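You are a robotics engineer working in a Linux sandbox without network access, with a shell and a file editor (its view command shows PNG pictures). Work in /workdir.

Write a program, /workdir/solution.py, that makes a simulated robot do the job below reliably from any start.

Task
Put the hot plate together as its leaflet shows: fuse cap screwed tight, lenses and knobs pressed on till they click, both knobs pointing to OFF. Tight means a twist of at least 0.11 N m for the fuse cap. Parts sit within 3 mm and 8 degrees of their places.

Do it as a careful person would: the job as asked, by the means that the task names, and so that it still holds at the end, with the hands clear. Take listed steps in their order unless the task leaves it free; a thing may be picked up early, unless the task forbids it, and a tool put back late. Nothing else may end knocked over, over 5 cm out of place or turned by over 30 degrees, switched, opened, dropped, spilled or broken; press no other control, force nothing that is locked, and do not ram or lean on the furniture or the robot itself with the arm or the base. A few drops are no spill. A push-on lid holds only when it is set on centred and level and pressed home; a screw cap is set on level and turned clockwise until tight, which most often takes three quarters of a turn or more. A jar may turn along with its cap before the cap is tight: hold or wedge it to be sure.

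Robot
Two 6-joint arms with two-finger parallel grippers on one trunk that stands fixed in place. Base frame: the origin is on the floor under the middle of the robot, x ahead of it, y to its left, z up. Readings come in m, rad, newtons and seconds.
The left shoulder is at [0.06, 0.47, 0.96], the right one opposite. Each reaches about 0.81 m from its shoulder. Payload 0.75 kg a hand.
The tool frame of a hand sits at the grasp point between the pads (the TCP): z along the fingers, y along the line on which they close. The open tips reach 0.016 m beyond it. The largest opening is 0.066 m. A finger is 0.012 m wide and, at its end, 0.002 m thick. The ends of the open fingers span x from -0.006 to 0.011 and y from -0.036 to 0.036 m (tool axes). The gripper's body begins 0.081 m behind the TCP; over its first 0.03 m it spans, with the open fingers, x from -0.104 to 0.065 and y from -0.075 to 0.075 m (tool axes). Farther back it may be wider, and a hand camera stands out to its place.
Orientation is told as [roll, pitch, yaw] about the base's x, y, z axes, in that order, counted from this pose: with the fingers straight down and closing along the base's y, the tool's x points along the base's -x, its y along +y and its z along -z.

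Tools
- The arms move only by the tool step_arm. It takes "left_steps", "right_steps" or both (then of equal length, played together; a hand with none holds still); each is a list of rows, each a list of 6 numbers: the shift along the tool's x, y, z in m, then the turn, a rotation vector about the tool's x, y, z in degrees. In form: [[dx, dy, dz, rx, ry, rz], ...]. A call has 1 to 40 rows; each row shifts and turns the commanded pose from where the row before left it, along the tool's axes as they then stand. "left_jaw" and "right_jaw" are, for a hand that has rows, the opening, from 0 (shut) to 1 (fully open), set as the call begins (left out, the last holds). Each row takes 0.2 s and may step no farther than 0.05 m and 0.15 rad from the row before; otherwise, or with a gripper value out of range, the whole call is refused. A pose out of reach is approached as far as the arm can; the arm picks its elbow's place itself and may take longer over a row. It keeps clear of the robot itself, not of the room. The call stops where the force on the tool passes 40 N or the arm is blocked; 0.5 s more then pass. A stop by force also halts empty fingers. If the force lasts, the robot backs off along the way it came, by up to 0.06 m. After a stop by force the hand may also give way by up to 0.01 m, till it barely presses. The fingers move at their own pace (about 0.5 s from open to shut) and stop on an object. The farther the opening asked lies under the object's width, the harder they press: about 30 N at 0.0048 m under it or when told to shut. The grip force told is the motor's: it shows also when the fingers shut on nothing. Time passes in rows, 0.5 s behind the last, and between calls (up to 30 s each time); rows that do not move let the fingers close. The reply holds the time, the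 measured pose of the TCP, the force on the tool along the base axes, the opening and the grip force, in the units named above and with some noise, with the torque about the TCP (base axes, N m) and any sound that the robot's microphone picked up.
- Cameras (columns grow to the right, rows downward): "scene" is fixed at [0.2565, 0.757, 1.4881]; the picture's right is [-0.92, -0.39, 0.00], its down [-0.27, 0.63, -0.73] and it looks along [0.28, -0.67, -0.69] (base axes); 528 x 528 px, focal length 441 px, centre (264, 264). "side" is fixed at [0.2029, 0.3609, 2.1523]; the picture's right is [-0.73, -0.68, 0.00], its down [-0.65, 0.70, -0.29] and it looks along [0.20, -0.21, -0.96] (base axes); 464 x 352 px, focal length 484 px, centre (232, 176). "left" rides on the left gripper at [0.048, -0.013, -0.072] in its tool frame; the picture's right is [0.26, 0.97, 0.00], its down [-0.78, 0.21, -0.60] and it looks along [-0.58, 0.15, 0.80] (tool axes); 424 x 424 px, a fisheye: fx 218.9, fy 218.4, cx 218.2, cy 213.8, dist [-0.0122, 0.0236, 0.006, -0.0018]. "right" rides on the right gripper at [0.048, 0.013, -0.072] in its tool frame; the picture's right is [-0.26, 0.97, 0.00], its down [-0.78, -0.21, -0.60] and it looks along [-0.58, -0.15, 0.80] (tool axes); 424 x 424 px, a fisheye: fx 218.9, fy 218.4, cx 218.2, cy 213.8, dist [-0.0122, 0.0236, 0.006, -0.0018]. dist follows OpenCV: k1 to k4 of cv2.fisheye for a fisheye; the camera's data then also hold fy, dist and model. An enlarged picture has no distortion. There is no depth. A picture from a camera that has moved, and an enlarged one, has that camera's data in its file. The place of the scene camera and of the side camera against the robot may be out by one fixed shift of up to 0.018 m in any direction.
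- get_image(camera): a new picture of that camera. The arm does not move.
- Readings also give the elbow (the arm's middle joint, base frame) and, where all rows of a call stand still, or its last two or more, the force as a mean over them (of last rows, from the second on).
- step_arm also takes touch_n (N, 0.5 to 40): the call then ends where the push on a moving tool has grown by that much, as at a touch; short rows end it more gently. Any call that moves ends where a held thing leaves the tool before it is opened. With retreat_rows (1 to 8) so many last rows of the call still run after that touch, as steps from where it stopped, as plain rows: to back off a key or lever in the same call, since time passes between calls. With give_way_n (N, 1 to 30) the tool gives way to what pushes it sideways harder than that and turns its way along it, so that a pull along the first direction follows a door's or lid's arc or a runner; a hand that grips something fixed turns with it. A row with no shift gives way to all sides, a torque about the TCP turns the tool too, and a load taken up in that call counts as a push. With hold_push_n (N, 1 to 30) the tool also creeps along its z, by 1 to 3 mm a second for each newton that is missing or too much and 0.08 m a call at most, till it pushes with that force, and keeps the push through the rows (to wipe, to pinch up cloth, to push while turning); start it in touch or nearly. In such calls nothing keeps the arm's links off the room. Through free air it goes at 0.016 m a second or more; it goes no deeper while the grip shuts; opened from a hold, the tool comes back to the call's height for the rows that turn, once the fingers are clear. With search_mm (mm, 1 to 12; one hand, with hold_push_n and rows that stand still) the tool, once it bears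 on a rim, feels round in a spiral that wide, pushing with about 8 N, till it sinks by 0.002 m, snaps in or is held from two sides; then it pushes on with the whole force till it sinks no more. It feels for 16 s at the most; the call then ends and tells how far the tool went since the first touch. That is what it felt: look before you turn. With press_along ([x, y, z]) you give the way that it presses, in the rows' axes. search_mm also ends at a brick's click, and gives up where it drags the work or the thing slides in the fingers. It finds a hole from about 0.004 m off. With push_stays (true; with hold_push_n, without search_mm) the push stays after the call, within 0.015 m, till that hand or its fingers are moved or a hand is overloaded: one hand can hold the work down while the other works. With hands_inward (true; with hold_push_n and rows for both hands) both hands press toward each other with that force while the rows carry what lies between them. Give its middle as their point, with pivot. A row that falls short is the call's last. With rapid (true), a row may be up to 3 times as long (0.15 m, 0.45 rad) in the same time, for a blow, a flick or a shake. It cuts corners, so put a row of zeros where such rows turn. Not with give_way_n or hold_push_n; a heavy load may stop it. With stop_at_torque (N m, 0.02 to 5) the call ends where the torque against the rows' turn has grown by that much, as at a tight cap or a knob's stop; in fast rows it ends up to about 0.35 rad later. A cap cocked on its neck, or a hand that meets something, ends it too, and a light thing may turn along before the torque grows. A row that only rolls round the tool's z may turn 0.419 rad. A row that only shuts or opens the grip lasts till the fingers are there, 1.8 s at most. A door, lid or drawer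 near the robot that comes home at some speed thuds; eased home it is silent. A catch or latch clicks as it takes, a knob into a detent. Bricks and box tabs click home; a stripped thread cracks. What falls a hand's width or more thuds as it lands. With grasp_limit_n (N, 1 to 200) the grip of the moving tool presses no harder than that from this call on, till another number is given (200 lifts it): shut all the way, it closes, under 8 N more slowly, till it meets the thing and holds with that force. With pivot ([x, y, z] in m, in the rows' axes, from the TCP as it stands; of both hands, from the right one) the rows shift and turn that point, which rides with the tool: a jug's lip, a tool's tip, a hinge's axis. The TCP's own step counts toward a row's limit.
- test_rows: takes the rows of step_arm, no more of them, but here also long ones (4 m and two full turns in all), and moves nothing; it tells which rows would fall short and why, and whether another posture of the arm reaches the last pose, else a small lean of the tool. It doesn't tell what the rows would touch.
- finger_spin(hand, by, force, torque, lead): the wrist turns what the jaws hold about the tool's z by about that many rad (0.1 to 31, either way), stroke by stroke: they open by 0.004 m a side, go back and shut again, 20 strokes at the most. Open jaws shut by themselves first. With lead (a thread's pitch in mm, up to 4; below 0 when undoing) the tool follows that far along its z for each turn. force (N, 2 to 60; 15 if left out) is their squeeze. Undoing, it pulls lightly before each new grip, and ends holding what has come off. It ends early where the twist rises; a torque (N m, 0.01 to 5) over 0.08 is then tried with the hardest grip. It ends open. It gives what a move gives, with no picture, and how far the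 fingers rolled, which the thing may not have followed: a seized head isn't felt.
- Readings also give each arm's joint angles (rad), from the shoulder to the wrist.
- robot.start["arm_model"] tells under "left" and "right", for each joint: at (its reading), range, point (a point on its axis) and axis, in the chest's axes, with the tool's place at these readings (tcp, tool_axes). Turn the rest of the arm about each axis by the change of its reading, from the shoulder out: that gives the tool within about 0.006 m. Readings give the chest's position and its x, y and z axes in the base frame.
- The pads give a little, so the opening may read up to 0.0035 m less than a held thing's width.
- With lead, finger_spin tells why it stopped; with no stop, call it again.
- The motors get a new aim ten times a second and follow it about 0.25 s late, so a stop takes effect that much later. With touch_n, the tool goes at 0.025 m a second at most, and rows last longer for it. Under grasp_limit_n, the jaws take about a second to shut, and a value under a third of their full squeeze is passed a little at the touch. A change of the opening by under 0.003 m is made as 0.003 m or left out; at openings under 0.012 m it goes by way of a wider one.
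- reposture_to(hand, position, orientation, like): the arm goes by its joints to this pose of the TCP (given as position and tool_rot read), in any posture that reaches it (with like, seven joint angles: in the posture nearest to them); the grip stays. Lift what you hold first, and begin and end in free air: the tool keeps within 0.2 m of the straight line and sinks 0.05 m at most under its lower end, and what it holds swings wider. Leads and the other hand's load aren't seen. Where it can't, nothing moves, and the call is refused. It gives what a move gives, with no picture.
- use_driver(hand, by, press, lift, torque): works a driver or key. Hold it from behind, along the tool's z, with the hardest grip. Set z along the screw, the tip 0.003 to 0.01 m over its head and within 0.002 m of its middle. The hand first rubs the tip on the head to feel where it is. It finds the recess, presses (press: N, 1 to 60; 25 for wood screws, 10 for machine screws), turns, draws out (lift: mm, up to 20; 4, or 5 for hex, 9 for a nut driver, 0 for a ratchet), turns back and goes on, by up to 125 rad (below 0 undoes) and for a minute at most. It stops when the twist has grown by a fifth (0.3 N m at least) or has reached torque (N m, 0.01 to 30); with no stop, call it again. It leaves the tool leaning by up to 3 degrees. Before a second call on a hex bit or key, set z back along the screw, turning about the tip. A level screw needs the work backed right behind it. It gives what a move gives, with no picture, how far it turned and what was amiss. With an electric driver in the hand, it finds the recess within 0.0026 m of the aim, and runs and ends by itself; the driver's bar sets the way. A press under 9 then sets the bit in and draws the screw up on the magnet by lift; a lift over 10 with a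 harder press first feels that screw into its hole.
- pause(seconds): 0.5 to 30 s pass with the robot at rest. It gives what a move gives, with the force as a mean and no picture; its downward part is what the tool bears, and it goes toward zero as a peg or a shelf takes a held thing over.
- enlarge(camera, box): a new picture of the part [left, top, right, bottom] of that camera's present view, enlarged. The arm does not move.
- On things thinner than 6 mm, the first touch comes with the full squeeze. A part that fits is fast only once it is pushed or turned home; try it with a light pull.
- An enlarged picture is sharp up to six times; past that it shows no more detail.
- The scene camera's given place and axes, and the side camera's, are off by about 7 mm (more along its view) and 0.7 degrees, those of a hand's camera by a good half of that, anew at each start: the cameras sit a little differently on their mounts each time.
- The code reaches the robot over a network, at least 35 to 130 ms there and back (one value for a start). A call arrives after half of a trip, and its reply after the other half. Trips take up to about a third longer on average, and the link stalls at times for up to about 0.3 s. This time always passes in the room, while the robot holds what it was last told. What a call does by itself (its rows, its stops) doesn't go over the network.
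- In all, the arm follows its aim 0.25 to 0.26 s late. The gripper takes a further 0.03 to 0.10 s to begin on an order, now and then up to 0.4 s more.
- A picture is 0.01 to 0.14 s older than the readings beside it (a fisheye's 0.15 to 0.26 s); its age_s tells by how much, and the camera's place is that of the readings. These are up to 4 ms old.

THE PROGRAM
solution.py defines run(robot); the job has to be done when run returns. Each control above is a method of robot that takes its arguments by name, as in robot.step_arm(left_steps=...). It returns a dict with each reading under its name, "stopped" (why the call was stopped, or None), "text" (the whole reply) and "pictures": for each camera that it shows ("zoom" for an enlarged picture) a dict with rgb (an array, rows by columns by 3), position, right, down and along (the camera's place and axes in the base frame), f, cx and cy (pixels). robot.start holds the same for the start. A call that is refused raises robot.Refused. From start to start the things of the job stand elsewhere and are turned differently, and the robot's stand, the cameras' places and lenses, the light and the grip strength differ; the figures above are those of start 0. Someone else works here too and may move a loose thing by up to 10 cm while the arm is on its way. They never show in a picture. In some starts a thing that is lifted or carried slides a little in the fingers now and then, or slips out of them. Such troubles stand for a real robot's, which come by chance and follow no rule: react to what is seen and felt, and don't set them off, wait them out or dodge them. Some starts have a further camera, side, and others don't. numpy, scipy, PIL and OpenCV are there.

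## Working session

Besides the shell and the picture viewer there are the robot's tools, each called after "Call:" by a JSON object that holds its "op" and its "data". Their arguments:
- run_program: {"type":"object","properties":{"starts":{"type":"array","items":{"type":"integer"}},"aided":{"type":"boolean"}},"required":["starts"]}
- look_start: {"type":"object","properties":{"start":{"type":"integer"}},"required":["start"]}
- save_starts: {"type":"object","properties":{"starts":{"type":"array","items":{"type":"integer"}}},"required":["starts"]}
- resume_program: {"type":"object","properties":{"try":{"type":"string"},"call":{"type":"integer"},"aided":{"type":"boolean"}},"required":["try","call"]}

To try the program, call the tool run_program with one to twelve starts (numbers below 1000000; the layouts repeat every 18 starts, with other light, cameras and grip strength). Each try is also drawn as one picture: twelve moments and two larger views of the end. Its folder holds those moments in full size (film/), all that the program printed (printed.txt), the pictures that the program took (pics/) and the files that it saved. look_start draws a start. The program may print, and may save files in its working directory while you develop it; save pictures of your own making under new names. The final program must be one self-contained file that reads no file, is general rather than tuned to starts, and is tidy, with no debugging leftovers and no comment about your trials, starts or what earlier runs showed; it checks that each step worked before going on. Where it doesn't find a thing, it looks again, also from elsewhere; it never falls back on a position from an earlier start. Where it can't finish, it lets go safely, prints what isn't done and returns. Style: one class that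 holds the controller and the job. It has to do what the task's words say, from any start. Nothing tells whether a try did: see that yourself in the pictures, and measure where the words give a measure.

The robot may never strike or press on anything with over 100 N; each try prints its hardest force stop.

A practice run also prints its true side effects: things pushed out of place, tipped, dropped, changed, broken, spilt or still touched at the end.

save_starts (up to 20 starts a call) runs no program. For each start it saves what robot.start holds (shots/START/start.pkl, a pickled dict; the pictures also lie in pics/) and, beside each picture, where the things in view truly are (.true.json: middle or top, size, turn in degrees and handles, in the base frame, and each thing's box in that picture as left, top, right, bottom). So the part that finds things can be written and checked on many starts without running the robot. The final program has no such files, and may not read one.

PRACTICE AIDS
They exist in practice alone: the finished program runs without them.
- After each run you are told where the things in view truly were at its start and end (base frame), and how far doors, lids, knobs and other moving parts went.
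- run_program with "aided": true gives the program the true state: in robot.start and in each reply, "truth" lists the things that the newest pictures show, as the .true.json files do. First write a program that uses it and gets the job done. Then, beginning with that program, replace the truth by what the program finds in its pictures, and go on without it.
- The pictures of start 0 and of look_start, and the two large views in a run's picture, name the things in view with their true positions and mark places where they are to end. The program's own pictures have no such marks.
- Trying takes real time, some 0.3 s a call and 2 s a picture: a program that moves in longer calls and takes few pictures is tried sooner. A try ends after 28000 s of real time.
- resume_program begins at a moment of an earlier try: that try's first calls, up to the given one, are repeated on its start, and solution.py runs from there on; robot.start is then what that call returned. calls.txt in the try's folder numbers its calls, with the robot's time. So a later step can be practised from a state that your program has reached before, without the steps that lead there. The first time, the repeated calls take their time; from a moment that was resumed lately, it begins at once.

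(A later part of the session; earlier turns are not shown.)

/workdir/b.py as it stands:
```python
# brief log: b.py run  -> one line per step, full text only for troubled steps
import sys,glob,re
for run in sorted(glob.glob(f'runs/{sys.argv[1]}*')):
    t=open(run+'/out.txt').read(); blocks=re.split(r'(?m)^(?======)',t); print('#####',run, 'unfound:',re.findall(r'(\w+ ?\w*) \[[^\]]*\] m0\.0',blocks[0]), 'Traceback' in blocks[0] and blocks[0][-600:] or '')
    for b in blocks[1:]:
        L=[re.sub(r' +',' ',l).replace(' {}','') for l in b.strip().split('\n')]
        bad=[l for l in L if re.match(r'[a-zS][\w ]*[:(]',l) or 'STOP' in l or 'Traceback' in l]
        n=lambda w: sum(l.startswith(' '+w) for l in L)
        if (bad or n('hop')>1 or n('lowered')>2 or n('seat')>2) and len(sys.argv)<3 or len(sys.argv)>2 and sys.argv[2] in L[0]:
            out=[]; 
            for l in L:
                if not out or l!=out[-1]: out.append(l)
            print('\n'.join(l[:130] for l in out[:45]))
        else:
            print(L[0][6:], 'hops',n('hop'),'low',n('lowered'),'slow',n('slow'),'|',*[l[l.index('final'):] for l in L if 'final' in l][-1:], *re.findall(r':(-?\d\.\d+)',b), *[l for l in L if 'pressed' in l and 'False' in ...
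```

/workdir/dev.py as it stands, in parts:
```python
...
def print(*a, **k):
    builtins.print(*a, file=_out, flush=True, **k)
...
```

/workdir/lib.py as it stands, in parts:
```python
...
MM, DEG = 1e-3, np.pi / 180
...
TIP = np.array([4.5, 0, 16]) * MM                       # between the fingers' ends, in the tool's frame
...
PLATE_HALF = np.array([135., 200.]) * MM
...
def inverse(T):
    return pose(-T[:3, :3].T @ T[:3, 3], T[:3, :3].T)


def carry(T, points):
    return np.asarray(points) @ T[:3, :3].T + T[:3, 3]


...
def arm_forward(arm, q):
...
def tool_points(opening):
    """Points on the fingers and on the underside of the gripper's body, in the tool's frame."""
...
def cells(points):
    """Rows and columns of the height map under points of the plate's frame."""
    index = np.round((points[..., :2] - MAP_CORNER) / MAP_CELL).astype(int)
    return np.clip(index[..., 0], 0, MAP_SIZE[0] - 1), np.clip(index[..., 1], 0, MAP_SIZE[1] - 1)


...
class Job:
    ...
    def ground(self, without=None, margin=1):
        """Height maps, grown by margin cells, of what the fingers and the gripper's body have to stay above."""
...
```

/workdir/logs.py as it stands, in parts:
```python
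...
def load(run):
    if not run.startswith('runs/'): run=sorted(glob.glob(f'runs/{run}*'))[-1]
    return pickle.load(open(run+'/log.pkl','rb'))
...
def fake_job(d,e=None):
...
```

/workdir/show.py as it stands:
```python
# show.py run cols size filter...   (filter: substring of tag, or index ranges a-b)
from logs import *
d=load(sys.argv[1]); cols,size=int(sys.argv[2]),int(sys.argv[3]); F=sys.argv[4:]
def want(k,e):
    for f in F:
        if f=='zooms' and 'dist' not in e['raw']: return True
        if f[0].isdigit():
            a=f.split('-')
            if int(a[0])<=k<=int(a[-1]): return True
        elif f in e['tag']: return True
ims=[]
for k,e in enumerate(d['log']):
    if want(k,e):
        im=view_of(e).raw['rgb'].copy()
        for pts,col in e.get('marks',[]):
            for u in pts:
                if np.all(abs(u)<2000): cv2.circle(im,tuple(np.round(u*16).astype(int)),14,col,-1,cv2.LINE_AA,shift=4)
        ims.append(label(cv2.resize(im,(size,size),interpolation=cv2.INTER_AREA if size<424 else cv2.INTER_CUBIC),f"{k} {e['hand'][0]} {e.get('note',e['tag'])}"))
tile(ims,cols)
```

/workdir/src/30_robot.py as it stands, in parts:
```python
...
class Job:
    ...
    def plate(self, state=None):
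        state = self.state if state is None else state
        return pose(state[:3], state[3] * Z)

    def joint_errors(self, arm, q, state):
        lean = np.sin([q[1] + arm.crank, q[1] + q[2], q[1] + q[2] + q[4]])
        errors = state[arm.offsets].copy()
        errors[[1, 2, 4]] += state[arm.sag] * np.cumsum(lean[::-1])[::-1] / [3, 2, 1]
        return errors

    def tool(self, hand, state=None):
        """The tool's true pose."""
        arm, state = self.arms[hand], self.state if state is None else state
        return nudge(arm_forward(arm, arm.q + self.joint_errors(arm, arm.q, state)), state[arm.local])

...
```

Call:
{"op": "run_program", "data": {"starts": [53,50,56,54], "aided": true}}

```text
start 53: the program ran to its end; ended at 604 s after 344 calls; force stops 0; side effects: none; picture: runs/024_start53/film.png
truly, at the start (base frame, m): large chrome bowl middle [0.38, 0.27, 0.768], turned -90.0 degrees; large heating element middle [0.558, 0.27, 0.77], turned -90.0 degrees; small chrome bowl middle [0.38, -0.36, 0.768], turned -90.0 degrees; small heating element middle [0.55, -0.375, 0.77], turned 117.0 degrees; cartridge fuse middle [0.327, -0.025, 0.776], turned -90.0 degrees; control knob middle [0.329, 0.15, 0.763], turned -65.0 degrees; control knob middle [0.311, -0.245, 0.763], turned 127.0 degrees; red lamp lens middle [0.286, -0.014, 0.748], turned 0.0 degrees; red lamp lens middle [0.3, 0.019, 0.76], turned 167.0 degrees; green lamp lens middle [0.297, -0.05, 0.76], turned 57.0 degrees; fuse cap middle [0.302, -0.189, 0.764], turned 76.0 degrees; hot plate middle [0.512, -0.045, 0.788], turned -90.0 degrees; hot plate parts board middle [0.475, -0.045, 0.755], turned -90.0 degrees
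truly, at the end (base frame, m): large chrome bowl middle [0.523, 0.051, 0.806], turned -60.0 degrees; large heating element middle [0.541, 0.052, 0.814], turned -91.0 degrees; small chrome bowl middle [0.524, -0.148, 0.806], turned -80.0 degrees; small heating element middle [0.54, -0.148, 0.814], turned -90.0 degrees; control knob middle [0.329, 0.15, 0.763], turned -65.0 degrees; control knob middle [0.311, -0.245, 0.763], turned 127.0 degrees; red lamp lens middle [0.286, -0.014, 0.748], turned 0.0 degrees; red lamp lens middle [0.3, 0.019, 0.76], turned 167.0 degrees; green lamp lens middle [0.297, -0.05, 0.76], turned 57.0 degrees; fuse cap middle [0.411, -0.023, 0.829], turned 81.0 degrees; folded teal t-shirt middle [0.485, 0.485, 0.771], turned -89.0 degrees; folded teal t-shirt middle [0.495, 0.489, 0.75], turned -91.0 degrees; bamboo tray middle [0.45, -0.62, 0.755], turned -90.0 degrees; scouring salt tub middle [0.655, -0.5, 0.773], turned -90.0 degrees; palm brush middle [0.655, -0.57, 0.771], turned -90.0 degrees

start 50: the program ran to its end; ended at 894 s after 571 calls; force stops 0; side effects: none; picture: runs/024_start50/film.png
truly, at the start (base frame, m): large chrome bowl middle [0.43, 0.32, 0.768], turned -90.0 degrees; large heating element middle [0.608, 0.32, 0.77], turned -90.0 degrees; small chrome bowl middle [0.425, -0.33, 0.768], turned -179.0 degrees; small heating element middle [0.62, -0.295, 0.77], turned -177.0 degrees; cartridge fuse middle [0.377, 0.025, 0.776], turned -90.0 degrees; control knob middle [0.391, 0.2, 0.763], turned -11.0 degrees; control knob middle [0.363, -0.214, 0.763], turned 4.0 degrees; red lamp lens middle [0.389, -0.006, 0.76], turned -151.0 degrees; red lamp lens middle [0.324, -0.117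, 0.748], turned -28.0 degrees; green lamp lens middle [0.328, -0.325, 0.748], turned 162.0 degrees; fuse cap middle [0.396, -0.151, 0.764], turned -105.0 degrees; hot plate middle [0.562, 0.005, 0.788], turned -90.0 degrees; hot plate parts board middle [0.525, 0.005, 0.755], turned -90.0 degrees
truly, at the end (base frame, m): large chrome bowl middle [0.57, 0.104, 0.806], turned -54.0 degrees; large heating element middle [0.587, 0.104, 0.814], turned -92.0 degrees; small chrome bowl middle [0.564, -0.095, 0.806], turned -110.0 degrees; small heating element middle [0.581, -0.095, 0.814], turned -92.0 degrees; control knob middle [0.391, 0.2, 0.763], turned -11.0 degrees; control knob middle [0.363, -0.214, 0.763], turned 3.0 degrees; red lamp lens middle [0.46, 0.173, 0.82], turned -175.0 degrees; red lamp lens middle [0.324, -0.117, 0.748], turned -28.0 degrees; green lamp lens middle [0.328, -0.325, 0.748], turned 162.0 degrees; fuse cap middle [0.456, 0.035, 0.824], turned -173.0 degrees; folded teal t-shirt middle [0.535, 0.535, 0.771], turned -89.0 degrees; bamboo tray middle [0.5, -0.57, 0.755], turned -90.0 degrees; folded teal t-shirt middle [0.545, 0.539, 0.75], turned -91.0 degrees; scouring salt tub middle [0.705, -0.45, 0.773], turned -90.0 degrees

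start 56: the program ran to its end; ended at 703 s after 280 calls; force stops 2, the hardest at 40 N; side effects: none; picture: runs/024_start56/film.png
truly, at the start (base frame, m): large chrome bowl middle [0.48, 0.27, 0.768], turned -90.0 degrees; large heating element middle [0.658, 0.27, 0.77], turned -90.0 degrees; small chrome bowl middle [0.48, -0.36, 0.768], turned -90.0 degrees; small heating element middle [0.658, -0.36, 0.77], turned -90.0 degrees; cartridge fuse middle [0.427, -0.025, 0.776], turned -90.0 degrees; control knob middle [0.429, 0.15, 0.763], turned -65.0 degrees; control knob middle [0.602, -0.452, 0.763], turned 18.0 degrees; red lamp lens middle [0.417, 0.019, 0.76], turned 162.0 degrees; red lamp lens middle [0.438, -0.142, 0.76], turned 179.0 degrees; green lamp lens middle [0.385, -0.029, 0.748], turned -139.0 degrees; fuse cap middle [0.42, 0.099, 0.764], turned 4.0 degrees; hot plate middle [0.612, -0.045, 0.788], turned -90.0 degrees; hot plate parts board middle [0.575, -0.045, 0.755], turned -90.0 degrees
truly, at the end (base frame, m): large chrome bowl middle [0.607, 0.06, 0.806], turned -166.0 degrees; large heating element middle [0.642, 0.054, 0.819], turned -88.0 degrees; small chrome bowl middle [0.618, -0.142, 0.806], turned -116.0 degrees; small heating element middle [0.658, -0.36, 0.77], turned -90.0 degrees; cartridge fuse middle [0.427, -0.025, 0.776], turned -90.0 degrees; control knob middle [0.429, 0.15, 0.763], turned -65.0 degrees; control knob middle [0.602, -0.452, 0.763], turned 18.0 degrees; red lamp lens middle [0.417, 0.019, 0.76], turned 162.0 degrees; red lamp lens middle [0.438, -0.142, 0.76], turned 179.0 degrees; green lamp lens middle [0.385, -0.029, 0.748], turned -139.0 degrees; fuse cap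 middle [0.42, 0.099, 0.764], turned 4.0 degrees; folded teal t-shirt middle [0.585, 0.485, 0.771], turned -89.0 degrees; folded teal t-shirt middle [0.595, 0.489, 0.75], turned -91.0 degrees; bamboo tray middle [0.55, -0.62, 0.755], turned -90.0 degrees

start 54: the program ran to its end; ended at 896 s after 623 calls; force stops 0; side effects: none; picture: runs/024_start54/film.png
truly, at the start (base frame, m): large chrome bowl middle [0.48, 0.37, 0.768], turned -90.0 degrees; large heating element middle [0.658, 0.37, 0.77], turned -90.0 degrees; small chrome bowl middle [0.441, -0.292, 0.768], turned 57.0 degrees; small heating element middle [0.658, -0.26, 0.77], turned -90.0 degrees; cartridge fuse middle [0.427, 0.075, 0.776], turned -90.0 degrees; control knob middle [0.429, 0.25, 0.763], turned -65.0 degrees; control knob middle [0.412, -0.111, 0.763], turned -98.0 degrees; red lamp lens middle [0.415, 0.184, 0.76], turned -25.0 degrees; red lamp lens middle [0.386, 0.057, 0.748], turned 20.0 degrees; green lamp lens middle [0.448, -0.038, 0.76], turned 92.0 degrees; fuse cap middle [0.441, -0.167, 0.764], turned 58.0 degrees; hot plate middle [0.612, 0.055, 0.788], turned -90.0 degrees; hot plate parts board middle [0.575, 0.055, 0.755], turned -90.0 degrees
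truly, at the end (base frame, m): large chrome bowl middle [0.622, 0.151, 0.806], turned -160.0 degrees; large heating element middle [0.641, 0.151, 0.814], turned -90.0 degrees; small chrome bowl middle [0.622, -0.05, 0.806], turned -87.0 degrees; small heating element middle [0.639, -0.049, 0.814], turned -91.0 degrees; control knob middle [0.511, 0.151, 0.823], turned -87.0 degrees; control knob middle [0.511, -0.049, 0.823], turned -93.0 degrees; red lamp lens middle [0.511, 0.215, 0.82], turned -16.0 degrees; red lamp lens middle [0.511, -0.113, 0.82], turned 52.0 degrees; green lamp lens middle [0.511, 0.019, 0.82], turned 73.0 degrees; fuse cap middle [0.511, 0.077, 0.824], turned -98.0 degrees; bamboo tray middle [0.55, -0.52, 0.755], turned -90.0 degrees; folded teal t-shirt middle [0.585, 0.585, 0.771], turned -89.0 degrees; folded teal t-shirt middle [0.595, 0.589, 0.75], turned -91.0 degrees
```

```bash
cd /workdir; python3 b.py 024_start53; python3 b.py 024_start54
```

```text
##### runs/024_start53 unfound: [] 
large bowl t 237 call 17 hops 1 low 1 slow 0 | final tilt 5 > 5 
small bowl t 279 call 52 hops 1 low 1 slow 0 | final tilt 1 > 0 
large element t 312 call 77 hops 1 low 1 slow 0 | final tilt 20 > 20 
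small element t 347 call 101 hops 1 low 1 slow 1 | final tilt 5 > 5 
fuse t 390 call 133 hops 1 low 1 slow 0 | final tilt 5 > 5 
===== fuse cap t 426 call 165
 hop right cost 0.2 final tilt 5 > 5
 best #74 fuse cap True s0.71 m1.88 [-201. -141. -56.] tilt 28 5.9 0.6 3.7
fuse cap: it lies otherwise than was thought
 hop right cost 1.3 final tilt 18 > 10
 best #76 fuse cap True s0.64 m2.19 [-208. -144. -59.] tilt 0 -7.0 -3.4 -3.6
fuse cap: it lies otherwise than was thought
 hop right cost 0.2 final tilt 5 > 5
 best #78 fuse cap True s0.72 m1.90 [-202. -141. -56.] tilt 27 6.2 3.7 3.7
fuse cap: it lies otherwise than was thought
 hop right cost 1.3 final tilt 17 > 10
 best #80 fuse cap True s0.59 m2.11 [-208. -144. -59.] tilt 0 -6.3 -3.5 -3.4
fuse cap: it lies otherwise than was thought
 hop right cost 0.2 final tilt 5 > 5
 best #82 fuse cap True s0.69 m1.87 [-202. -141. -56.] tilt 27 6.2 3.2 3.4
fuse cap: it lies otherwise than was thought
 hop right cost 1.2 final tilt 17 > 10
 best #84 fuse cap True s0.60 m2.12 [-208. -144. -60.] tilt 0 -6.2 -3.2 -4.0
fuse cap: it lies otherwise than was thought
 hop right cost 0.2 final tilt 5 > 5
 best #86 fuse cap True s0.71 m1.88 [-202. -141. -55.] tilt 27 6.2 3.3 4.2
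fuse cap: it lies otherwise than was thought
 hop right cost 1.2 final tilt 18 > 10
 best #88 fuse cap True s0.62 m2.15 [-208. -144. -59.] tilt 0 -6.3 -3.2 -3.7
fuse cap: it lies otherwise than was thought
 hop right cost 0.2 final tilt 5 > 5
 best #90 fuse cap True s0.72 m1.90 [-202. -141. -56.] tilt 27 6.3 3.2 3.3
fuse cap: it lies otherwise than was thought
 hop right cost 1.2 final tilt 17 > 10
 best #92 fuse cap False s0.47 m2.01 [-208. -144. -34.] tilt 180 -6.3 -3.0 21.3
fuse cap: it is not where it was
 search fuse cap
 best #94 fuse cap True s0.69 m2.25 [-209. -144. -59.] tilt 0
 hop right cost 0.2 final tilt 5 > 5
 best #96 fuse cap True s0.70 m1.88 [-202. -141. -56.] tilt 27 7.0 3.0 3.7
fuse cap: it lies otherwise than was thought
 hop right cost 1.2 final tilt 17 > 10
 best #98 fuse cap True s0.61 m2.13 [-208. -144. -59.] tilt 1 -6.4 -3.3 -3.5
fuse cap: it lies otherwise than was thought
 hop right cost 0.2 final tilt 5 > 5
 best #100 fuse cap True s0.69 m1.86 [-202. -141. -55.] tilt 27 6.1 3.0 4.1
fuse cap: it lies otherwise than was thought
 hop right cost 1.2 final tilt 18 > 10
 best #102 fuse cap True s0.78 m2.01 [-215. -142. -57.] tilt 18 -12.9 -1.0 -1.7
fuse cap: it lies otherwise than was thought
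##### runs/024_start54 unfound: [] 
large bowl t 204 call 17 hops 1 low 1 slow 1 | final tilt 10 > 10 
small bowl t 244 call 50 hops 1 low 1 slow 1 | final tilt 30 > 30 
large element t 288 call 81 hops 1 low 1 slow 0 | final tilt 25 > 25 
small element t 329 call 112 hops 1 low 1 slow 0 | final tilt 35 > 35 
fuse t 373 call 146 hops 1 low 1 slow 0 | final tilt 10 > 10 
fuse cap t 415 call 180 hops 1 low 1 slow 0 | final tilt 40 > 40 0.04 0.05 -0.03 0.06 0.07 0.07 -0.07 0.29 0.31 
red lens t 601 call 265 hops 1 low 1 slow 0 | final tilt 0 > 0 
===== green lens t 634 call 290
 hop left cost 1.5 final tilt 20 > 20
 best #96 green lens True s0.85 m2.37 [-163. -93. -60.] tilt 0 3.0 -3.2 0.1
green lens: the hand does not get to its place
 hop left cost 1.7 final tilt 20 > 20
 best #99 green lens True s0.85 m2.36 [-163. -93. -59.] tilt 0 0.0 -0.7 0.5
 taken #100 s0.81 15.0 27.0
 grip #102 s0.83 -0.4 -0.5 0.5 0.1 -0.0 -0.1
 grip #104 s0.78 0.2 -0.2 0.6 -0.0 0.1 -0.0
 lowered 0.6 0.3 2.6 F 2.7
 pressed True n 4 drift [-0.5 -0. -1.9] F 14.8 ['snap']
 seat #106 s0.76 -0.3 0.6 0.9 0.2 0.5 -20.4 ['snap']
 TRUE green lens [-99.8 -36. 8. ] foot 0.0 top 16.0 yaw 163.0 tilt 0
red lens t 686 call 333 hops 1 low 2 slow 0 | final tilt 25 > 25  pressed False n 9 drift [-1.9 -0.7 -3.1] F 23.5 [] 
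knob t 761 call 390 hops 1 low 1 slow 0 | final tilt 0 > 0 
===== knob t 805 call 423
 hop right cost 0.9 final tilt 15 > 15
 best #129 knob False s0.08 m0.50 [-206. -167. -38.] tilt 180 -5.7 -2.1 22.8
knob: it is not where it was
 search knob
 best #140 knob True s0.64 m2.69 [-176. -110. -60.] tilt 0
 hop right cost 0.9 final tilt 15 > 15
 best #142 knob True s0.61 m2.55 [-176. -110. -60.] tilt 0 0.5 -0.1 0.1
 slow settle 6 call 438
 taken #143 s0.60 26.1 26.9
 grip #145 s0.71 0.2 -0.0 0.4 0.0 -0.1 0.9
 grip #147 s0.69 0.1 0.2 0.1 -0.1 0.1 -0.0
 lowered 0.6 0.4 1.5 F 5.1
 pressed True n 4 drift [-0.6 -0.3 -1.1] F 15.7 ['snap']
 seat #149 s0.63 -0.1 0.1 0.4 -0.3 0.4 -1.3 ['snap']
 TRUE knob [-99.8 96. 11. ] foot 0.0 top 22.0 yaw 3.0 tilt 0
 TRUE knob [ -99.8 -104. 11. ] foot 0.0 top 22.0 yaw -3.0 tilt 0
The hot plate is put together.
```

```bash
cd /workdir; python3 b.py 024_start50; python3 b.py 024_start56
```

```text
##### runs/024_start50 unfound: [] 
large bowl t 241 call 17 hops 1 low 1 slow 0 | final tilt 5 > 5 
small bowl t 280 call 49 hops 1 low 1 slow 0 | final tilt 10 > 10 
large element t 320 call 84 hops 1 low 1 slow 0 | final tilt 20 > 20 
===== small element t 362 call 118
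 hop right cost 1.5 final tilt 20 > 20
 best #59 small element True s0.76 m1.41 [ 57. -281. -61.] tilt 0 -0.9 2.4 -0.9
 taken #60 s0.70 24.5 33.3
small element: it slipped out of the fingers
 search small element
 best #61 small element True s0.68 m1.22 [ 80. -261. -68.] tilt 17
 hop right cost 3.5 final tilt 17 > 30
 best #62 small element True s0.65 m1.15 [ 80. -261. -68.] tilt 17 0.2 -0.2 -0.3
 taken #63 s0.66 25.1 32.8
 grip #64 s0.72 0.3 1.2 1.7 0.3 -0.8 -0.4
 grip #65 s0.71 -0.1 0.3 -0.3 0.2 -0.0 0.1
 lowered 0.7 0.4 0.1 F 7.2
 grip #66 s0.70 -0.2 -0.3 0.1 -0.2 0.0 0.4
 worked in 0 0.5 -0.7 0.2 0.1 -0.1 0.0
 seat #67 s0.58 0.1 -0.6 0.3 -0.3 0.2 -0.3 []
 TRUE small element [ 29.2 -104. 2. ] foot -14.0 top 18.0 yaw 0.0 tilt 0
===== fuse t 447 call 160
 hop left cost 0.6 final tilt 15 > 15
 best #69 fuse True s0.71 m1.34 [-185. 21. -60.] tilt 0 -3.4 4.1 -0.1
fuse: it lies otherwise than was thought
 hop left cost 0.6 final tilt 15 > 15
 best #71 fuse True s0.75 m1.40 [-184. 20. -12.] tilt 180 0.5 -0.3 48.1
 taken #72 s0.75 8.6 33.0
 grip #74 s0.51 -0.1 -0.0 -0.0 -0.1 -0.1 -0.0
 grip #76 s0.61 0.1 -0.1 0.2 -0.1 -0.1 0.0
 slow settle 7 call 182
 lowered 0.7 0.2 0.9 F 6.1
 seat #78 s0.87 -0.8 1.5 0.4 0.2 0.2 -0.1 []
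 TRUE fuse [-100.8 23. -4. ] foot -28.0 top 20.0 yaw -2.0 tilt 0
===== fuse cap t 496 call 199
 hop right cost 1.7 final tilt 20 > 20
 best #80 fuse cap True s0.61 m2.16 [-165. -156. -60.] tilt 0 0.6 0.1 -0.1
 taken #81 s0.49 25.8 33.0
 grip #83 s0.57 -0.2 -0.1 0.2 0.0 -0.1 -0.1
 grip #85 s0.66 0.3 -0.3 -0.1 0.1 0.2 -0.0
 lowered 1.1 0.8 3.3 F 9.8
 seat #87 s0.51 -0.2 -0.1 0.5 0.0 -0.0 0.0 []
 slow settle 7 call 236
 n13t20:-0.04 n13t20:0.03 n13t20:0.02 n13t20:0.06 n13t20:0.05 slow settle 7 call 271
 n13t20:0.05 n13t20:0.01 n13t20:0.25 n13t20:0.19 STOP call 299 stopped in row 26 (left hand): the held thing left the tool; the co
fuse cap: the fingers slid off it
 n13t20:0.03 n13t20:0.19 n13t20:0.25 seat #104 s0.68 0.2 0.9 -3.3 -1.9 0.5 0.0 []
 TRUE fuse cap [-98.8 25. 12. ] foot 0.0 top 25.0 yaw -83.0 tilt 0
===== red lens t 754 call 321
 hop left cost 0.2 final tilt 5 > 5
 best #106 red lens True s0.92 m2.36 [-165. -20. -60.] tilt 0 2.4 -4.3 -0.1
red lens: the hand does not get to its place
 hop left cost 0.2 final tilt 5 > 5
 best #109 red lens True s0.92 m2.35 [-165. -20. -60.] tilt 0 0.4 -0.2 -0.3
red lens: the hand does not get to its place
 hop left cost 0.2 final tilt 5 > 5
 best #112 red lens True s0.89 m2.31 [-165. -20. -60.] tilt 0 0.1 -0.1 -0.3
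 slow settle 8 call 363
 taken #113 s0.85 14.4 32.9
 grip #115 s0.80 -0.6 -0.1 -0.2 0.2 -0.1 0.1
 grip #117 s0.73 0.2 -0.2 0.3 0.0 0.1 0.0
 lowered 0.6 -0.4 1.5 F 12.5
 pressed True n 7 drift [-0.4 0.6 -1.1] F 21.4 ['snap']
 seat #119 s0.91 -0.1 0.2 0.7 -0.2 0.1 -20.4 ['snap']
 TRUE red lens [-94.8 163. 8. ] foot 0.0 top 16.0 yaw -85.0 tilt 0
===== green lens t 834 call 392
 hop right cost 0.8 final tilt 10 > 10
 best #121 green lens False s0.60 m0.77 [-240. -328. -67.] tilt 68 -6.7 1.6 4.9
green lens: it is not where it was
 search green lens
 best #124 green lens True s0.58 m2.08 [-217. -341. -72.] tilt 0
green lens: no hand can take it as it lies
 search green lens
 best #126 green lens True s0.63 m2.14 [-217. -341. -72.] tilt 0
green lens: no hand can take it as it lies
 search green lens
 best #128 green lens True s0.74 m2.27 [-217. -341. -72.] tilt 0
green lens: no hand can take it as it lies
 search green lens
 best #130 green lens True s0.75 m2.27 [-217. -341. -72.] tilt 0
green lens: no hand can take it as it lies
 search green lens
 best #132 green lens True s0.82 m2.36 [-217. -341. -72.] tilt 0
green lens: no hand can take it as it lies
 search green lens
 best #134 green lens True s0.84 m2.38 [-217. -341. -72.] tilt 0
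green lens: no hand can take it as it lies
 search green lens
 best #136 green lens True s0.84 m2.38 [-217. -341. -72.] tilt 0
green lens: no hand can take it as it lies
 search green lens
 best #138 green lens True s0.88 m2.43 [-217. -342. -72.] tilt 0
green lens: no hand can take it as it lies
 search green lens
 best #140 green lens True s0.88 m2.43 [-217. -342. -72.] tilt 0
green lens: no hand can take it as it lies
 search green lens
 best #142 green lens True s0.90 m2.45 [-217. -342. -72.] tilt 0
green lens: no hand can take it as it lies
 search green lens
 best #144 green lens True s0.88 m2.42 [-217. -342. -72.] tilt 0
green lens: no hand can take it as it lies
 search green lens
 best #146 green lens True s0.90 m2.44 [-217. -342. -72.] tilt 0
green lens: no hand can take it as it lies
 search green lens
 best #148 green lens True s0.93 m2.48 [-217. -342. -72.] tilt 0
green lens: no hand can take it as it lies
 search green lens
 best #150 green lens True s0.90 m2.44 [-217. -342. -72.] tilt 0
##### runs/024_start56 unfound: [] 
===== large bowl t 228 call 17
 hop left cost 3.4 final tilt 29 > 30
 best #41 large bowl True s0.65 m2.18 [-131. 315. -60.] tilt 0 3.3 -0.8 -4.0
large bowl: it lies otherwise than was thought
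 hop left cost 3.5 final tilt 30 > 30
 best #42 large bowl True s0.63 m2.16 [-131. 315. -60.] tilt 0 -0.1 -0.0 0.2
 taken #43 s0.68 4.3 25.8
 grip #44 s0.70 -2.1 4.6 -0.5 0.6 0.4 3.6
 unanchored #45 (34, 56)
 grip #45 s0.79 -0.1 0.2 0.0 0.1 0.1 0.1
 lowered -0.2 0.8 0.9 F 0.5
 seat #46 s0.82 -0.5 1.6 -0.0 0.0 0.2 -80.0 []
 TRUE large bowl [11.2 97. -6. ] foot -22.0 top 10.0 yaw -80.0 tilt 0
small bowl t 273 call 51 hops 1 low 1 slow 0 | final tilt 15 > 15 
===== large element t 313 call 84
 hop left cost 4.7 final tilt 35 > 35
 best #52 large element True s0.70 m1.39 [ 30. 315. -59.] tilt 0 0.4 -0.8 0.6
 taken #53 s0.64 24.8 25.9
 grip #54 s0.74 1.2 -0.9 0.5 0.1 -0.8 1.1
 grip #55 s0.73 0.3 -0.1 0.3 -0.0 0.1 -0.6
 lowered 3.8 -2.0 6.4 F 8.2
 grip #56 s0.74 2.8 -1.7 0.2 -3.4 -5.1 3.1
 grip #57 s0.70 -0.2 -0.4 0.0 -0.6 0.6 2.3
 grip #58 s0.67 -0.1 0.2 0.1 0.3 0.5 -0.6
 grip #59 s0.65 -1.3 0.5 -0.5 2.0 3.1 -0.1
 worked in 9 -0.1 3.5 1.6 -1.4 -1.0 -0.8
 best #61 large element True s0.64 m1.14 [ 12. 100. -16.] tilt 0 -0.0 0.0 0.0
 seat #60 s0.61 -0.0 3.7 0.2 -0.0 -0.3 -1.6 []
 hop left cost 4.7 final tilt 40 > 40
 best #62 large element True s0.64 m1.17 [ 12. 100. -16.] tilt 0 0.2 -0.1 0.1
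 taken #63 s0.67 24.8 25.2
 STOP call 137 stopped in row 3 (left hand): the force on the tool passed its limit at 40 N (the readings are from after the stop)
large element: the arm was stopped on its way
 STOP call 139 stopped in row 5 (left hand): the force on the tool passed its limit at 40 N (the readings are from after the stop)
large element: the arm was stopped on its way
 lowered 0.8 -1.6 3.9 F 9.5
 hop left cost 4.7 final tilt 40 > 40
 best #64 large element False s0.36 m0.63 [ 24. 102. -0.] tilt 16 11.7 4.0 11.6
large element: it is not where it was
 search large element
 best #66 large bowl True s0.57 m1.63 [ 12. 97. -21.] tilt 1
 best #68 large bowl True s0.68 m1.82 [ 13. 97. -22.] tilt 0
 best #68 small element True s0.58 m1.08 [34. 96. -3.] tilt 22
Stopped (the large element was not found). Not done: large element, small element, fuse, fuse cap, red lens, green lens, red lens,
```

```bash
cd /workdir; cat > t23.py <<'E'
from logs import *
d=load(sys.argv[1]); h=sys.argv[2]; a,b=map(int,sys.argv[3:5]); j=fake_job(d); arm=j.arms[h]; C=d['calls']
for k in range(a,b):
    r=C[k]['reply']; aim,q=C[k][h]; q0=C[k-1][h][1]; aim0=C[k-1][h][0]
    T=arm_forward(arm,q+j.joint_errors(arm,q,j.state))
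    print(k,'daim',((aim-aim0)*1e3).round().astype(int),'dq',((q-q0)*1e3).round().astype(int),'lag',((aim-q)*1e3).round().astype(int),'tip',(carry(inverse(j.plate())@T,TIP)*1e3).round(1),'F',np.round(r[h+'_contact_force']).astype(int))
E
python3 t23.py 024_start50 left 321 350
```

```text
321 daim [ 261   68   53 -400  -64 1920] dq [ 266   38   35 -409  -48 1919] lag [ -1   9  17   2 -13   7] tip [-167.5  -19.4   -1.7] F [ 3 -2  4]
322 daim [ -6  70 -34   7 -35   1] dq [ -6  66   2   4 -57   9] lag [ -1  14 -19   5   9  -2] tip [-165.3  -18.3  -39.7] F [-9 13  2]
323 daim [  0   3 -16   6  17   0] dq [ -3   7 -25  13  16   0] lag [  1   9 -11  -2   9  -1] tip [-164.7  -21.1  -36.9] F [-11  17   1]
324 daim [  5  19  21 -11 -37  -7] dq [  5  17   7 -11 -29  -1] lag [ 2 11  3 -2  1 -7] tip [-164.9  -22.2  -48.5] F [1 0 4]
325 daim [-6  6  7  0 -9  0] dq [ 2  3  5  0 -7  2] lag [ -6  14   5  -2  -1 -10] tip [-166.2  -22.4  -51.8] F [ 0 -2  7]
326 daim [-5  3  2  0  0  0] dq [1 7 4 0 0 0] lag [-11  10   3  -2  -1  -9] tip [-168.3  -20.3  -57.1] F [-8 11  5]
327 daim [ -5 -26  -9   0  -2   0] dq [-1  0  0  4 -4  5] lag [-15 -16  -7  -6   0 -14] tip [-168.1  -21.   -57.2] F [  4 -10  -3]
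328 daim [ -4  -4  -3   0   6 -12] dq [-1 -1  2  2 -1  0] lag [-19 -19 -11  -8   7 -26] tip [-168.1  -21.   -56.9] F [ 1 -6 -6]
329 daim [-4 -3 -4 -6  3 -9] dq [  0   0  -4   0   7 -14] lag [-23 -22 -11 -14   3 -20] tip [-168.3  -20.6  -56. ] F [-6  4 -6]
330 daim [-4 -3  0  0 -8 10] dq [ 0 -1 -3  0 -1  9] lag [-26 -25  -9 -14  -4 -20] tip [-167.5  -21.6  -54.9] F [ 0 -7 -5]
331 daim [-4 -2  9  0 -3  0] dq [ 0 -1  2  0 -4  2] lag [-30 -26  -2 -14  -4 -22] tip [-167.3  -21.8  -54.7] F [  8 -20  -7]
332 daim [-3  0  0  0  0 -9] dq [ 0  0  1  0 -1  0] lag [-33 -25  -3 -14  -3 -31] tip [-167.2  -21.9  -54.7] F [  8 -19  -6]
333 daim [-3  0  0  0  0 -5] dq [ 0 -1  1  0 -1 -1] lag [-37 -25  -4 -14  -2 -36] tip [-167.1  -21.8  -54.6] F [  1 -11  -6]
334 daim [-3  0 -9  0  7  0] dq [ 0 -1  0  1  2 -8] lag [-40 -24 -13 -14   3 -27] tip [-167.4  -21.6  -54.4] F [-6  1 -6]
335 daim [  0 -39 -10   4  49  -3] dq [-21 -38  -9   0  47 -21] lag [-19 -25 -14 -10   5 -10] tip [-157.7  -14.3  -30.2] F [-4 -1 -7]
336 daim [ 20  -5 -12  -4  42  23] dq [  1 -54  -4 -11  33  16] lag [  0  24 -22  -4  14  -2] tip [-154.6  -15.8    2.2] F [ 2 -3  4]
337 daim [ 18  52  24  13 -64  11] dq [ 13  82 -12   4 -34   3] lag [  5  -6  14   5 -15   5] tip [-163.   -18.4  -41.4] F [-11  16   2]
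338 daim [  3 -40  25   5 -13   0] dq [  0  -8  11   7 -15   1] lag [  8 -37  29   3 -13   4] tip [-163.3  -20.4  -39.7] F [ 14 -21  -5]
339 daim [ 3 -9  7  0  6  0] dq [  4 -12  11   0  -1   2] lag [  8 -35  25   3  -6   3] tip [-165.6  -21.   -36.1] F [ 14 -20  -5]
340 daim [ -4  48   2  -6 -30   2] dq [  0  16   5  -1 -19   0] lag [  4  -3  22  -3 -17   5] tip [-165.8  -20.6  -46.5] F [-2  5  2]
341 daim [  0  14 -10   0 -11   0] dq [ 2 14 -9  3 -7  6] lag [  2  -2  22  -6 -21  -1] tip [-166.5  -22.9  -52. ] F [-10  13   5]
342 daim [-6  0 13 -9 -4  0] dq [ 3  1  1 -8 -3  8] lag [ -6  -4  34  -6 -22  -9] tip [-166.4  -23.   -53.1] F [ 1 -4  5]
343 daim [ -5   0   5   0   0 -15] dq [ 1  0  6 -2 -4 -6] lag [-12  -4  33  -5 -18 -19] tip [-167.1  -22.2  -54.9] F [-1 -3  4]
344 daim [ -6 -23   0   7   7  -6] dq [ -2  -1   8   7   0 -19] lag [-17 -27  25  -4 -10  -6] tip [-168.7  -20.4  -56.8] F [  8 -17  -3]
345 daim [ -4   0 -16   0   3  17] dq [-3  0 -5  4  8 14] lag [-18 -26  13  -8 -15  -3] tip [-168.   -19.6  -55.3] F [ 2 -6 -4]
346 daim [-1  0 -4 -9 -9  0] dq [ 0  0  0 -1 -6 11] lag [-19 -26   9 -17 -18 -13] tip [-167.2  -20.5  -55.3] F [-5  2 -4]
347 daim [ -1   0  -5  -5   0 -16] dq [ 2  0 -1 -6  0  2] lag [-22 -26   5 -16 -18 -31] tip [-166.8  -20.8  -54.8] F [-12  10  -3]
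348 daim [ -3   0  -3   0   0 -14] dq [ 1  0 -6 -2  2 -3] lag [-26 -26   8 -14 -20 -42] tip [-166.1  -22.2  -52.8] F [-10   5  -3]
349 daim [ -4   0  10   0   0 -11] dq [ 0  0  0  0 -1 -2] lag [-31 -25  17 -14 -20 -51] tip [-166.   -22.5  -52.7] F [-4 -3  0]
```

```bash
cd /workdir; python3 show.py 024_start53 4 400 74 76 92 102
```

```text
(no output)
```

View /workdir/tmp/a.png

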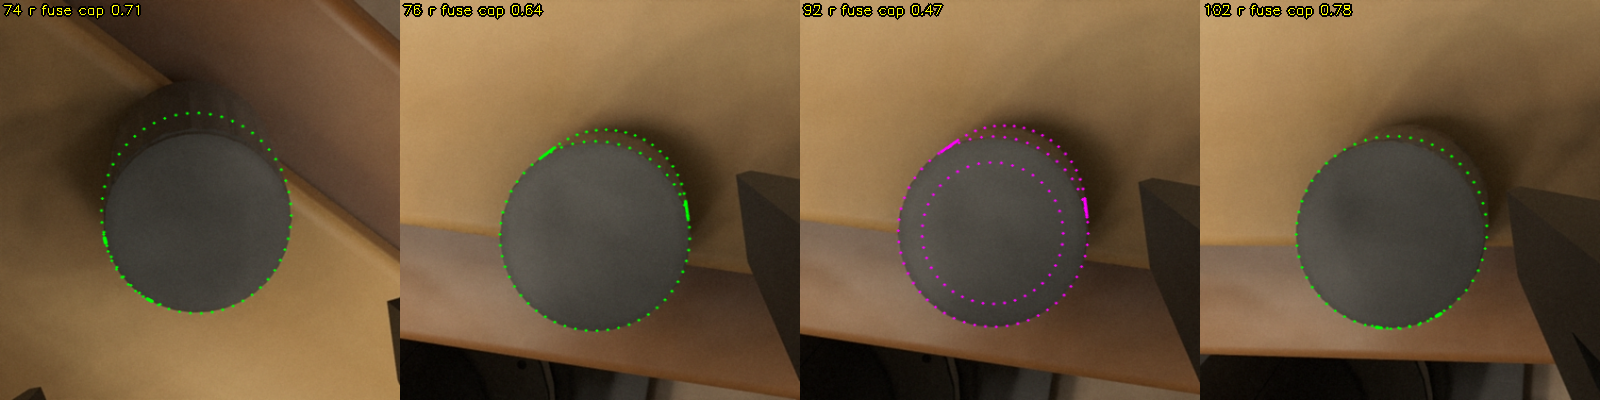

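```bash
cd /workdir; cat > t24.py <<'E'
from logs import *
d=load(sys.argv[1]); h=sys.argv[2]; k=int(sys.argv[3]); pic=int(sys.argv[4]); j=fake_job(d,d['log'][pic]); arm=j.arms[h]; C=d['calls']
arm.q=C[k][h][1]; T=inverse(j.plate())@j.tool(h); op=C[k]['reply'][h+'_grip_width']; print(T.round(3),op, j.state[:4])
f,b=tool_points(op)
for n,p in (('f',f),('b',b)):
    P=carry(T,p); lv=j.ground()[0][cells(P)]; room=P[:,2]-lv
    # horizontal distance to plate for points below top
    dist=np.linalg.norm(np.c_[np.maximum(abs(P[:,:2])-PLATE_HALF,0),np.maximum(P[:,2],0)],axis=1)
    for i in np.argsort(dist)[:3]: print(n,(p[i]*1e3).round(),(P[i]*1e3).round(),round(dist[i]*1e3,1))
E
python3 t24.py 024_start50 left 330 107; python3 t23.py 024_start54 left 290 306 | cut -c1-150;  python3 t24.py 024_start54 left 300 97; ls runs/024_start50 runs/024_start50/film; python3 show.py 024_start50 4 400 105 108 111 114
```

```text
[[-0.937  0.341  0.075 -0.165]
 [ 0.34   0.94  -0.028 -0.022]
 [-0.08  -0.001 -0.997 -0.039]
 [ 0.     0.     0.     1.   ]] 0.0296 [ 0.549  0.007  0.812 -0.035]
f [-17.  47. -40.] [-136.   17.    3.] 2.7
f [-14.  39. -28.] [-140.   10.  -10.] 5.3
f [-11.  31. -15.] [-145.    3.  -23.] 10.0
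b [ -7.  75. -81.] [-138.   48.   43.] 42.7
b [ -7.  50. -81.] [-147.   24.   43.] 44.2
b [-32.  75. -81.] [-116.   40.   45.] 44.6
290 daim [ 449  297 -304 -137 -302  317] dq [ 451  279 -333 -149 -291  319] lag [ 1  7  8  5 -3  2] tip [-163.7  -93.5   -3.9] F [ 1 -2  5]
291 daim [ -8  68 -28   7 -34  -5] dq [ -8  61  -2   0 -36   3] lag [  0  14 -18  12   0  -6] tip [-161.4  -88.9  -39.6] F [-10  15   4]
292 daim [ 4  0 -7 12 -5  0] dq [ 0  0 -6 17 -7  0] lag [  4  14 -20   7   3  -6] tip [-162.3  -93.3  -37.6] F [-10  15   4]
293 daim [  1  24   8 -11 -25  -1] dq [  0  13  11  -5 -31   1] lag [  5  25 -23   2   9  -8] tip [-161.8  -93.6  -47.5] F [ 1 -1  4]
294 daim [  0  16 -17  -3   6   0] dq [  2  23 -14  -1   8  -3] lag [  2  18 -26  -1   7  -4] tip [-163.9  -92.9  -57.5] F [-11  16   4]
295 daim [ -5 -29  11   0 -10   0] dq [  1  -1   3  -3 -12   7] lag [ -3 -10 -18   2   9 -11] tip [-163.3  -94.2  -57.6] F [ 10 -17  -4]
296 daim [-3 -7  0  0 10  0] dq [ 0 -1  2  0 -1 -6] lag [ -6 -15 -20   1  19  -5] tip [-163.5  -94.   -57.5] F [ 13 -18  -7]
297 daim [-3 -5  0  0  6  0] dq [-1 -4  1 -1  6  2] lag [ -8 -17 -21   2  20  -7] tip [-163.4  -92.9  -56. ] F [ 12 -19  -8]
298 daim [-2 -2 -9  0  0  0] dq [-1 -1  0  0  9 -2] lag [ -9 -18 -30   2  11  -5] tip [-163.5  -91.1  -55.7] F [ 2 -5 -8]
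299 daim [  0   0  -2   0 -13   0] dq [  0  -1 -10   6  -2   6] lag [ -9 -17 -23  -4  -1 -11] tip [-162.4  -94.6  -51.7] F [-4  3 -6]
300 daim [-1  0 15 -8 -7  0] dq [ 2 -2  5 -9 -9  3] lag [-11 -15 -13  -3   1 -15] tip [-161.8  -95.   -51.5] F [ 10 -18  -4]
301 daim [ -2  24   3   7   0 -12] dq [  0  -3   7   0  -5 -15] lag [-14  12 -18   3   6 -12] tip [-162.3  -94.6  -51.9] F [-7  7  2]
302 daim [ -3   5 -12   3  11  11] dq [0 0 0 0 0 6] lag [-16  17 -29   7  16  -7] tip [-162.2  -94.5  -51.9] F [-9 10  2]
303 daim [-2  5 -5  3  6  0] dq [  0   6 -14   3  17   1] lag [-19  16 -20   8   5  -8] tip [-162.4  -94.2  -52.1] F [-12  15   4]
304 daim [  0 -63  -7   4  47 -11] dq [-11 -26  -6   7  44  -7] lag [ -7 -21 -20   4   9 -12] tip [-158.4  -88.4  -36.6] F [ 3 -7 -8]
305 daim [ 32  -3 -36 -73  76 218] dq [ 24 -52 -23 -77  68 221] lag [  0  29 -33   9  16 -14] tip [-158.   -91.5    2.2] F [0 1 3]
[[-0.72   0.64   0.267 -0.163]
 [ 0.599  0.768 -0.225 -0.094]
 [-0.35  -0.002 -0.937 -0.035]
 [ 0.     0.     0.     1.   ]] 0.0297 [0.604 0.058 0.811 0.006]
f [-14.  39. -28.] [-135.  -66.   -4.] 0.0
f [-11.  31. -15.] [-139.  -73.  -17.] 4.0
f [-8. 27. -6.] [-141.  -77.  -27.] 6.4
b [ 17.  75. -81.] [-148.   -8.   35.] 37.2
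b [ 41.  75. -81.] [-166.    6.   26.] 40.4
b [ -7.  75. -81.] [-131.  -23.   43.] 43.2
runs/024_start50:
calls.txt
film
film.png
log.pkl
out.txt
pics
printed.txt
solution.py

runs/024_start50/film:
00_0s.png
01_49s.png
02_87s.png
03_157s.png
04_219s.png
05_276s.png
06_321s.png
07_382s.png
08_473s.png
09_620s.png
10_754s.png
11_894s.png
```

View /workdir/tmp/a.png

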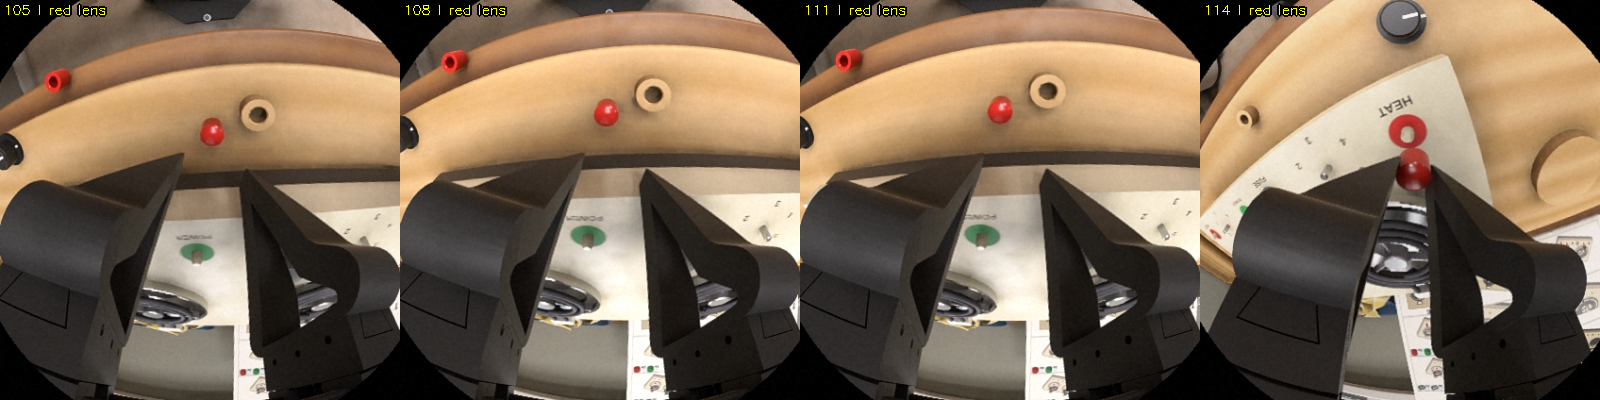

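```bash
cd /workdir; python3 - <<'E'
from logs import *
d=load('024_start50')
for k,e in enumerate(d['log']):
    if e['tag']=='fuse cap' and e['match']: print(k,round(e['clock']),e['hand'],e['match'][:2],(e['after'][:3]*1e3).round(1),round(e['after'][3]/DEG,2))
E
python3 t23.py 024_start50 left 277 318 | sed 's/daim.*lag/lag/' | cut -c1-150; sed -n '/^ *29[6-9]\b/p' runs/024_start50/calls.txt | cut -c1-200 | head -3
```

```text
79 505 right (27, 29) [555.3   1.4 812.4] -0.36
82 517 right (77, 92) [555.3   1.3 812.4] -0.36
84 519 right (65, 80) [555.2   1.3 812.4] -0.36
86 532 right (74, 97) [555.2   1.3 812.4] -0.36
88 542 left (117, 127) [555.2   1.4 812.3] -0.35
89 544 left (109, 114) [555.2   1.4 812.4] -0.36
90 562 left (97, 108) [555.1   1.6 812.2] -0.35
91 577 left (108, 114) [555.    1.7 812.1] -0.34
92 595 left (101, 113) [555.    1.8 812.1] -0.34
93 610 left (92, 109) [554.9   1.9 812. ] -0.33
94 627 left (107, 116) [554.9   2.  811.9] -0.33
95 647 left (96, 107) [554.9   2.  812.1] -0.33
96 664 left (104, 113) [554.8   2.1 812. ] -0.33
97 679 left (97, 108) [554.8   2.2 811.9] -0.33
98 696 left (103, 110) [554.8   2.2 812. ] -0.33
99 712 left (133, 144) [549.    6.1 812. ] -2.14
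100 714 left (107, 112) [548.8   6.2 812.1] -2.18
101 728 left (96, 106) [548.7   7.  812.1] -1.98
102 743 left (100, 111) [548.6   6.9 812.1] -1.97
103 754 left (112, 117) [548.9   7.1 811.7] -2.01
277 lag [-2  6  0 -1 -7 -5] tip [-92.7  15.1  14.8] F [-11  16  -1]
278 lag [ -3   2  15  -1 -18  -5] tip [-92.7  14.7  12. ] F [-4  4  3]
279 lag [2 9 0 0 5 4] tip [-92.3  14.7  10. ] F [-11  18   1]
280 lag [  3   9 -12   1  18  13] tip [-94.   13.3   9.1] F [-14  12  -4]
281 lag [  3   9 -11   1  17  13] tip [-94.   13.2   9.1] F [ 5 -4  0]
282 lag [  5  16 -16  -6  18   6] tip [-93.6  13.9  14. ] F [-12  16   0]
283 lag [  5  16 -17  -4  16  -5] tip [-92.8  14.8  12.2] F [-11  16   0]
284 lag [ 1  6  7 -1 -7  5] tip [-92.4  14.7  12.3] F [-8 10  1]
285 lag [  3  13  -5   7   0 -20] tip [-93.2  15.5  11.5] F [-16  13   1]
286 lag [-2 13 -4  7 -1 -1] tip [-95.5  13.4  11.4] F [-9  8  1]
287 lag [ 2 12 -6 -6  2 11] tip [-93.8  13.7  10.2] F [-11  17   1]
288 lag [  0 -12   5  -1  -7  10] tip [-92.6  13.6  14.2] F [-5  9 -4]
289 lag [ -5 -13  17   6 -10   9] tip [-92.8  12.9  12.6] F [ 10 -14  -1]
290 lag [ -6 -15   3  10   2   4] tip [-94.7  14.8   7. ] F [ 14 -19  -3]
291 lag [ -8 -16  -5  11   2  -1] tip [-94.5  14.6  11.1] F [-3  4 -6]
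292 lag [  1 -10   1  -7  -3   5] tip [-94.6  14.5  12.3] F [ 4 -6  0]
293 lag [  6  16  -4  -8   2 -18] tip [-93.7  14.   11.8] F [-12  12   2]
294 lag [ 6 15 -3 -8  1  4] tip [-93.6  13.9  11.6] F [-11  10   1]
295 lag [  8  24 -17 -11  11  12] tip [-93.6  14.4  12.6] F [-12  18   1]
296 lag [  4  22 -14 -11   9  11] tip [-93.2  14.3  11.8] F [-12  16   0]
297 lag [ -1   5   9  -2 -10   1] tip [-92.9  14.5  11.9] F [-12  18   1]
298 lag [-31  14  -1  -5   6  -8] tip [-107.2   -1.    13.5] F [ 4 -3  0]
299 lag [ 0  0  0  1  0 -1] tip [-107.2   -0.9   13.5] F [ 3 -4  0]
300 lag [  0 -26  -2  -1  -4   2] tip [-109.3    0.6   30.1] F [ 0  1 -6]
301 lag [ 2 11  1 -3 -1  5] tip [-91.1  13.2  49. ] F [ 5 -5  4]
302 lag [  2 -20  11  -6  -9  -6] tip [-99.1  21.5  27.5] F [ 13 -20  -2]
303 lag [-2 10 10 -2 -7 -4] tip [-96.8  20.7  18.4] F [ 3 -4  4]
304 lag [-2 15  5 -1  1 -4] tip [-97.7  21.1  12.3] F [ 2 -4  4]
305 lag [ -2  16 -10   6   7  -8] tip [-99.1  23.3   8.8] F [-7 10  1]
306 lag [-2 11 -4  6 -2 -8] tip [-99.   22.4  10. ] F [-3  3  2]
307 lag [-2 13 -6 -4  4  3] tip [-101.8   18.5   10.2] F [-15  12   1]
308 lag [-2 13 -6 -4  4  3] tip [-101.8   18.6   10.3] F [-14  13   0]
309 lag [ 4 14 -5 -3  5  8] tip [-95.8  22.9  12.6] F [-11  16   0]
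310 lag [  3 -12   7   1   1  11] tip [-98.2  22.   11.8] F [ 5 -7 -4]
311 lag [  2 -11   4  -4   0   2] tip [-99.   21.8  11.8] F [ 4 -5 -1]
312 lag [  3  13  -5  -2   2 -20] tip [-99.1  22.1  11.5] F [-16  14   2]
313 lag [ 2  8  1 -2 -2 -1] tip [-99.1  21.6  10.5] F [-16  13   1]
314 lag [ 2 13 -8 -8  8  1] tip [-100.1   20.3   11.7] F [-10  15   0]
315 lag [-3 13 -8 -1  6 -2] tip [-99.   21.6  11.7] F [-12  16   1]
316 lag [-2  8  3 -1 -5  1] tip [-98.9  21.7  11.8] F [-1  2  3]
317 lag [  6   9   1   0  -5 -24] tip [-98.8  22.6  10.5] F [-14  14   0]
296 516.7 s enlarge
297 517.8 s step_arm
298 518.5 s step_arm
```

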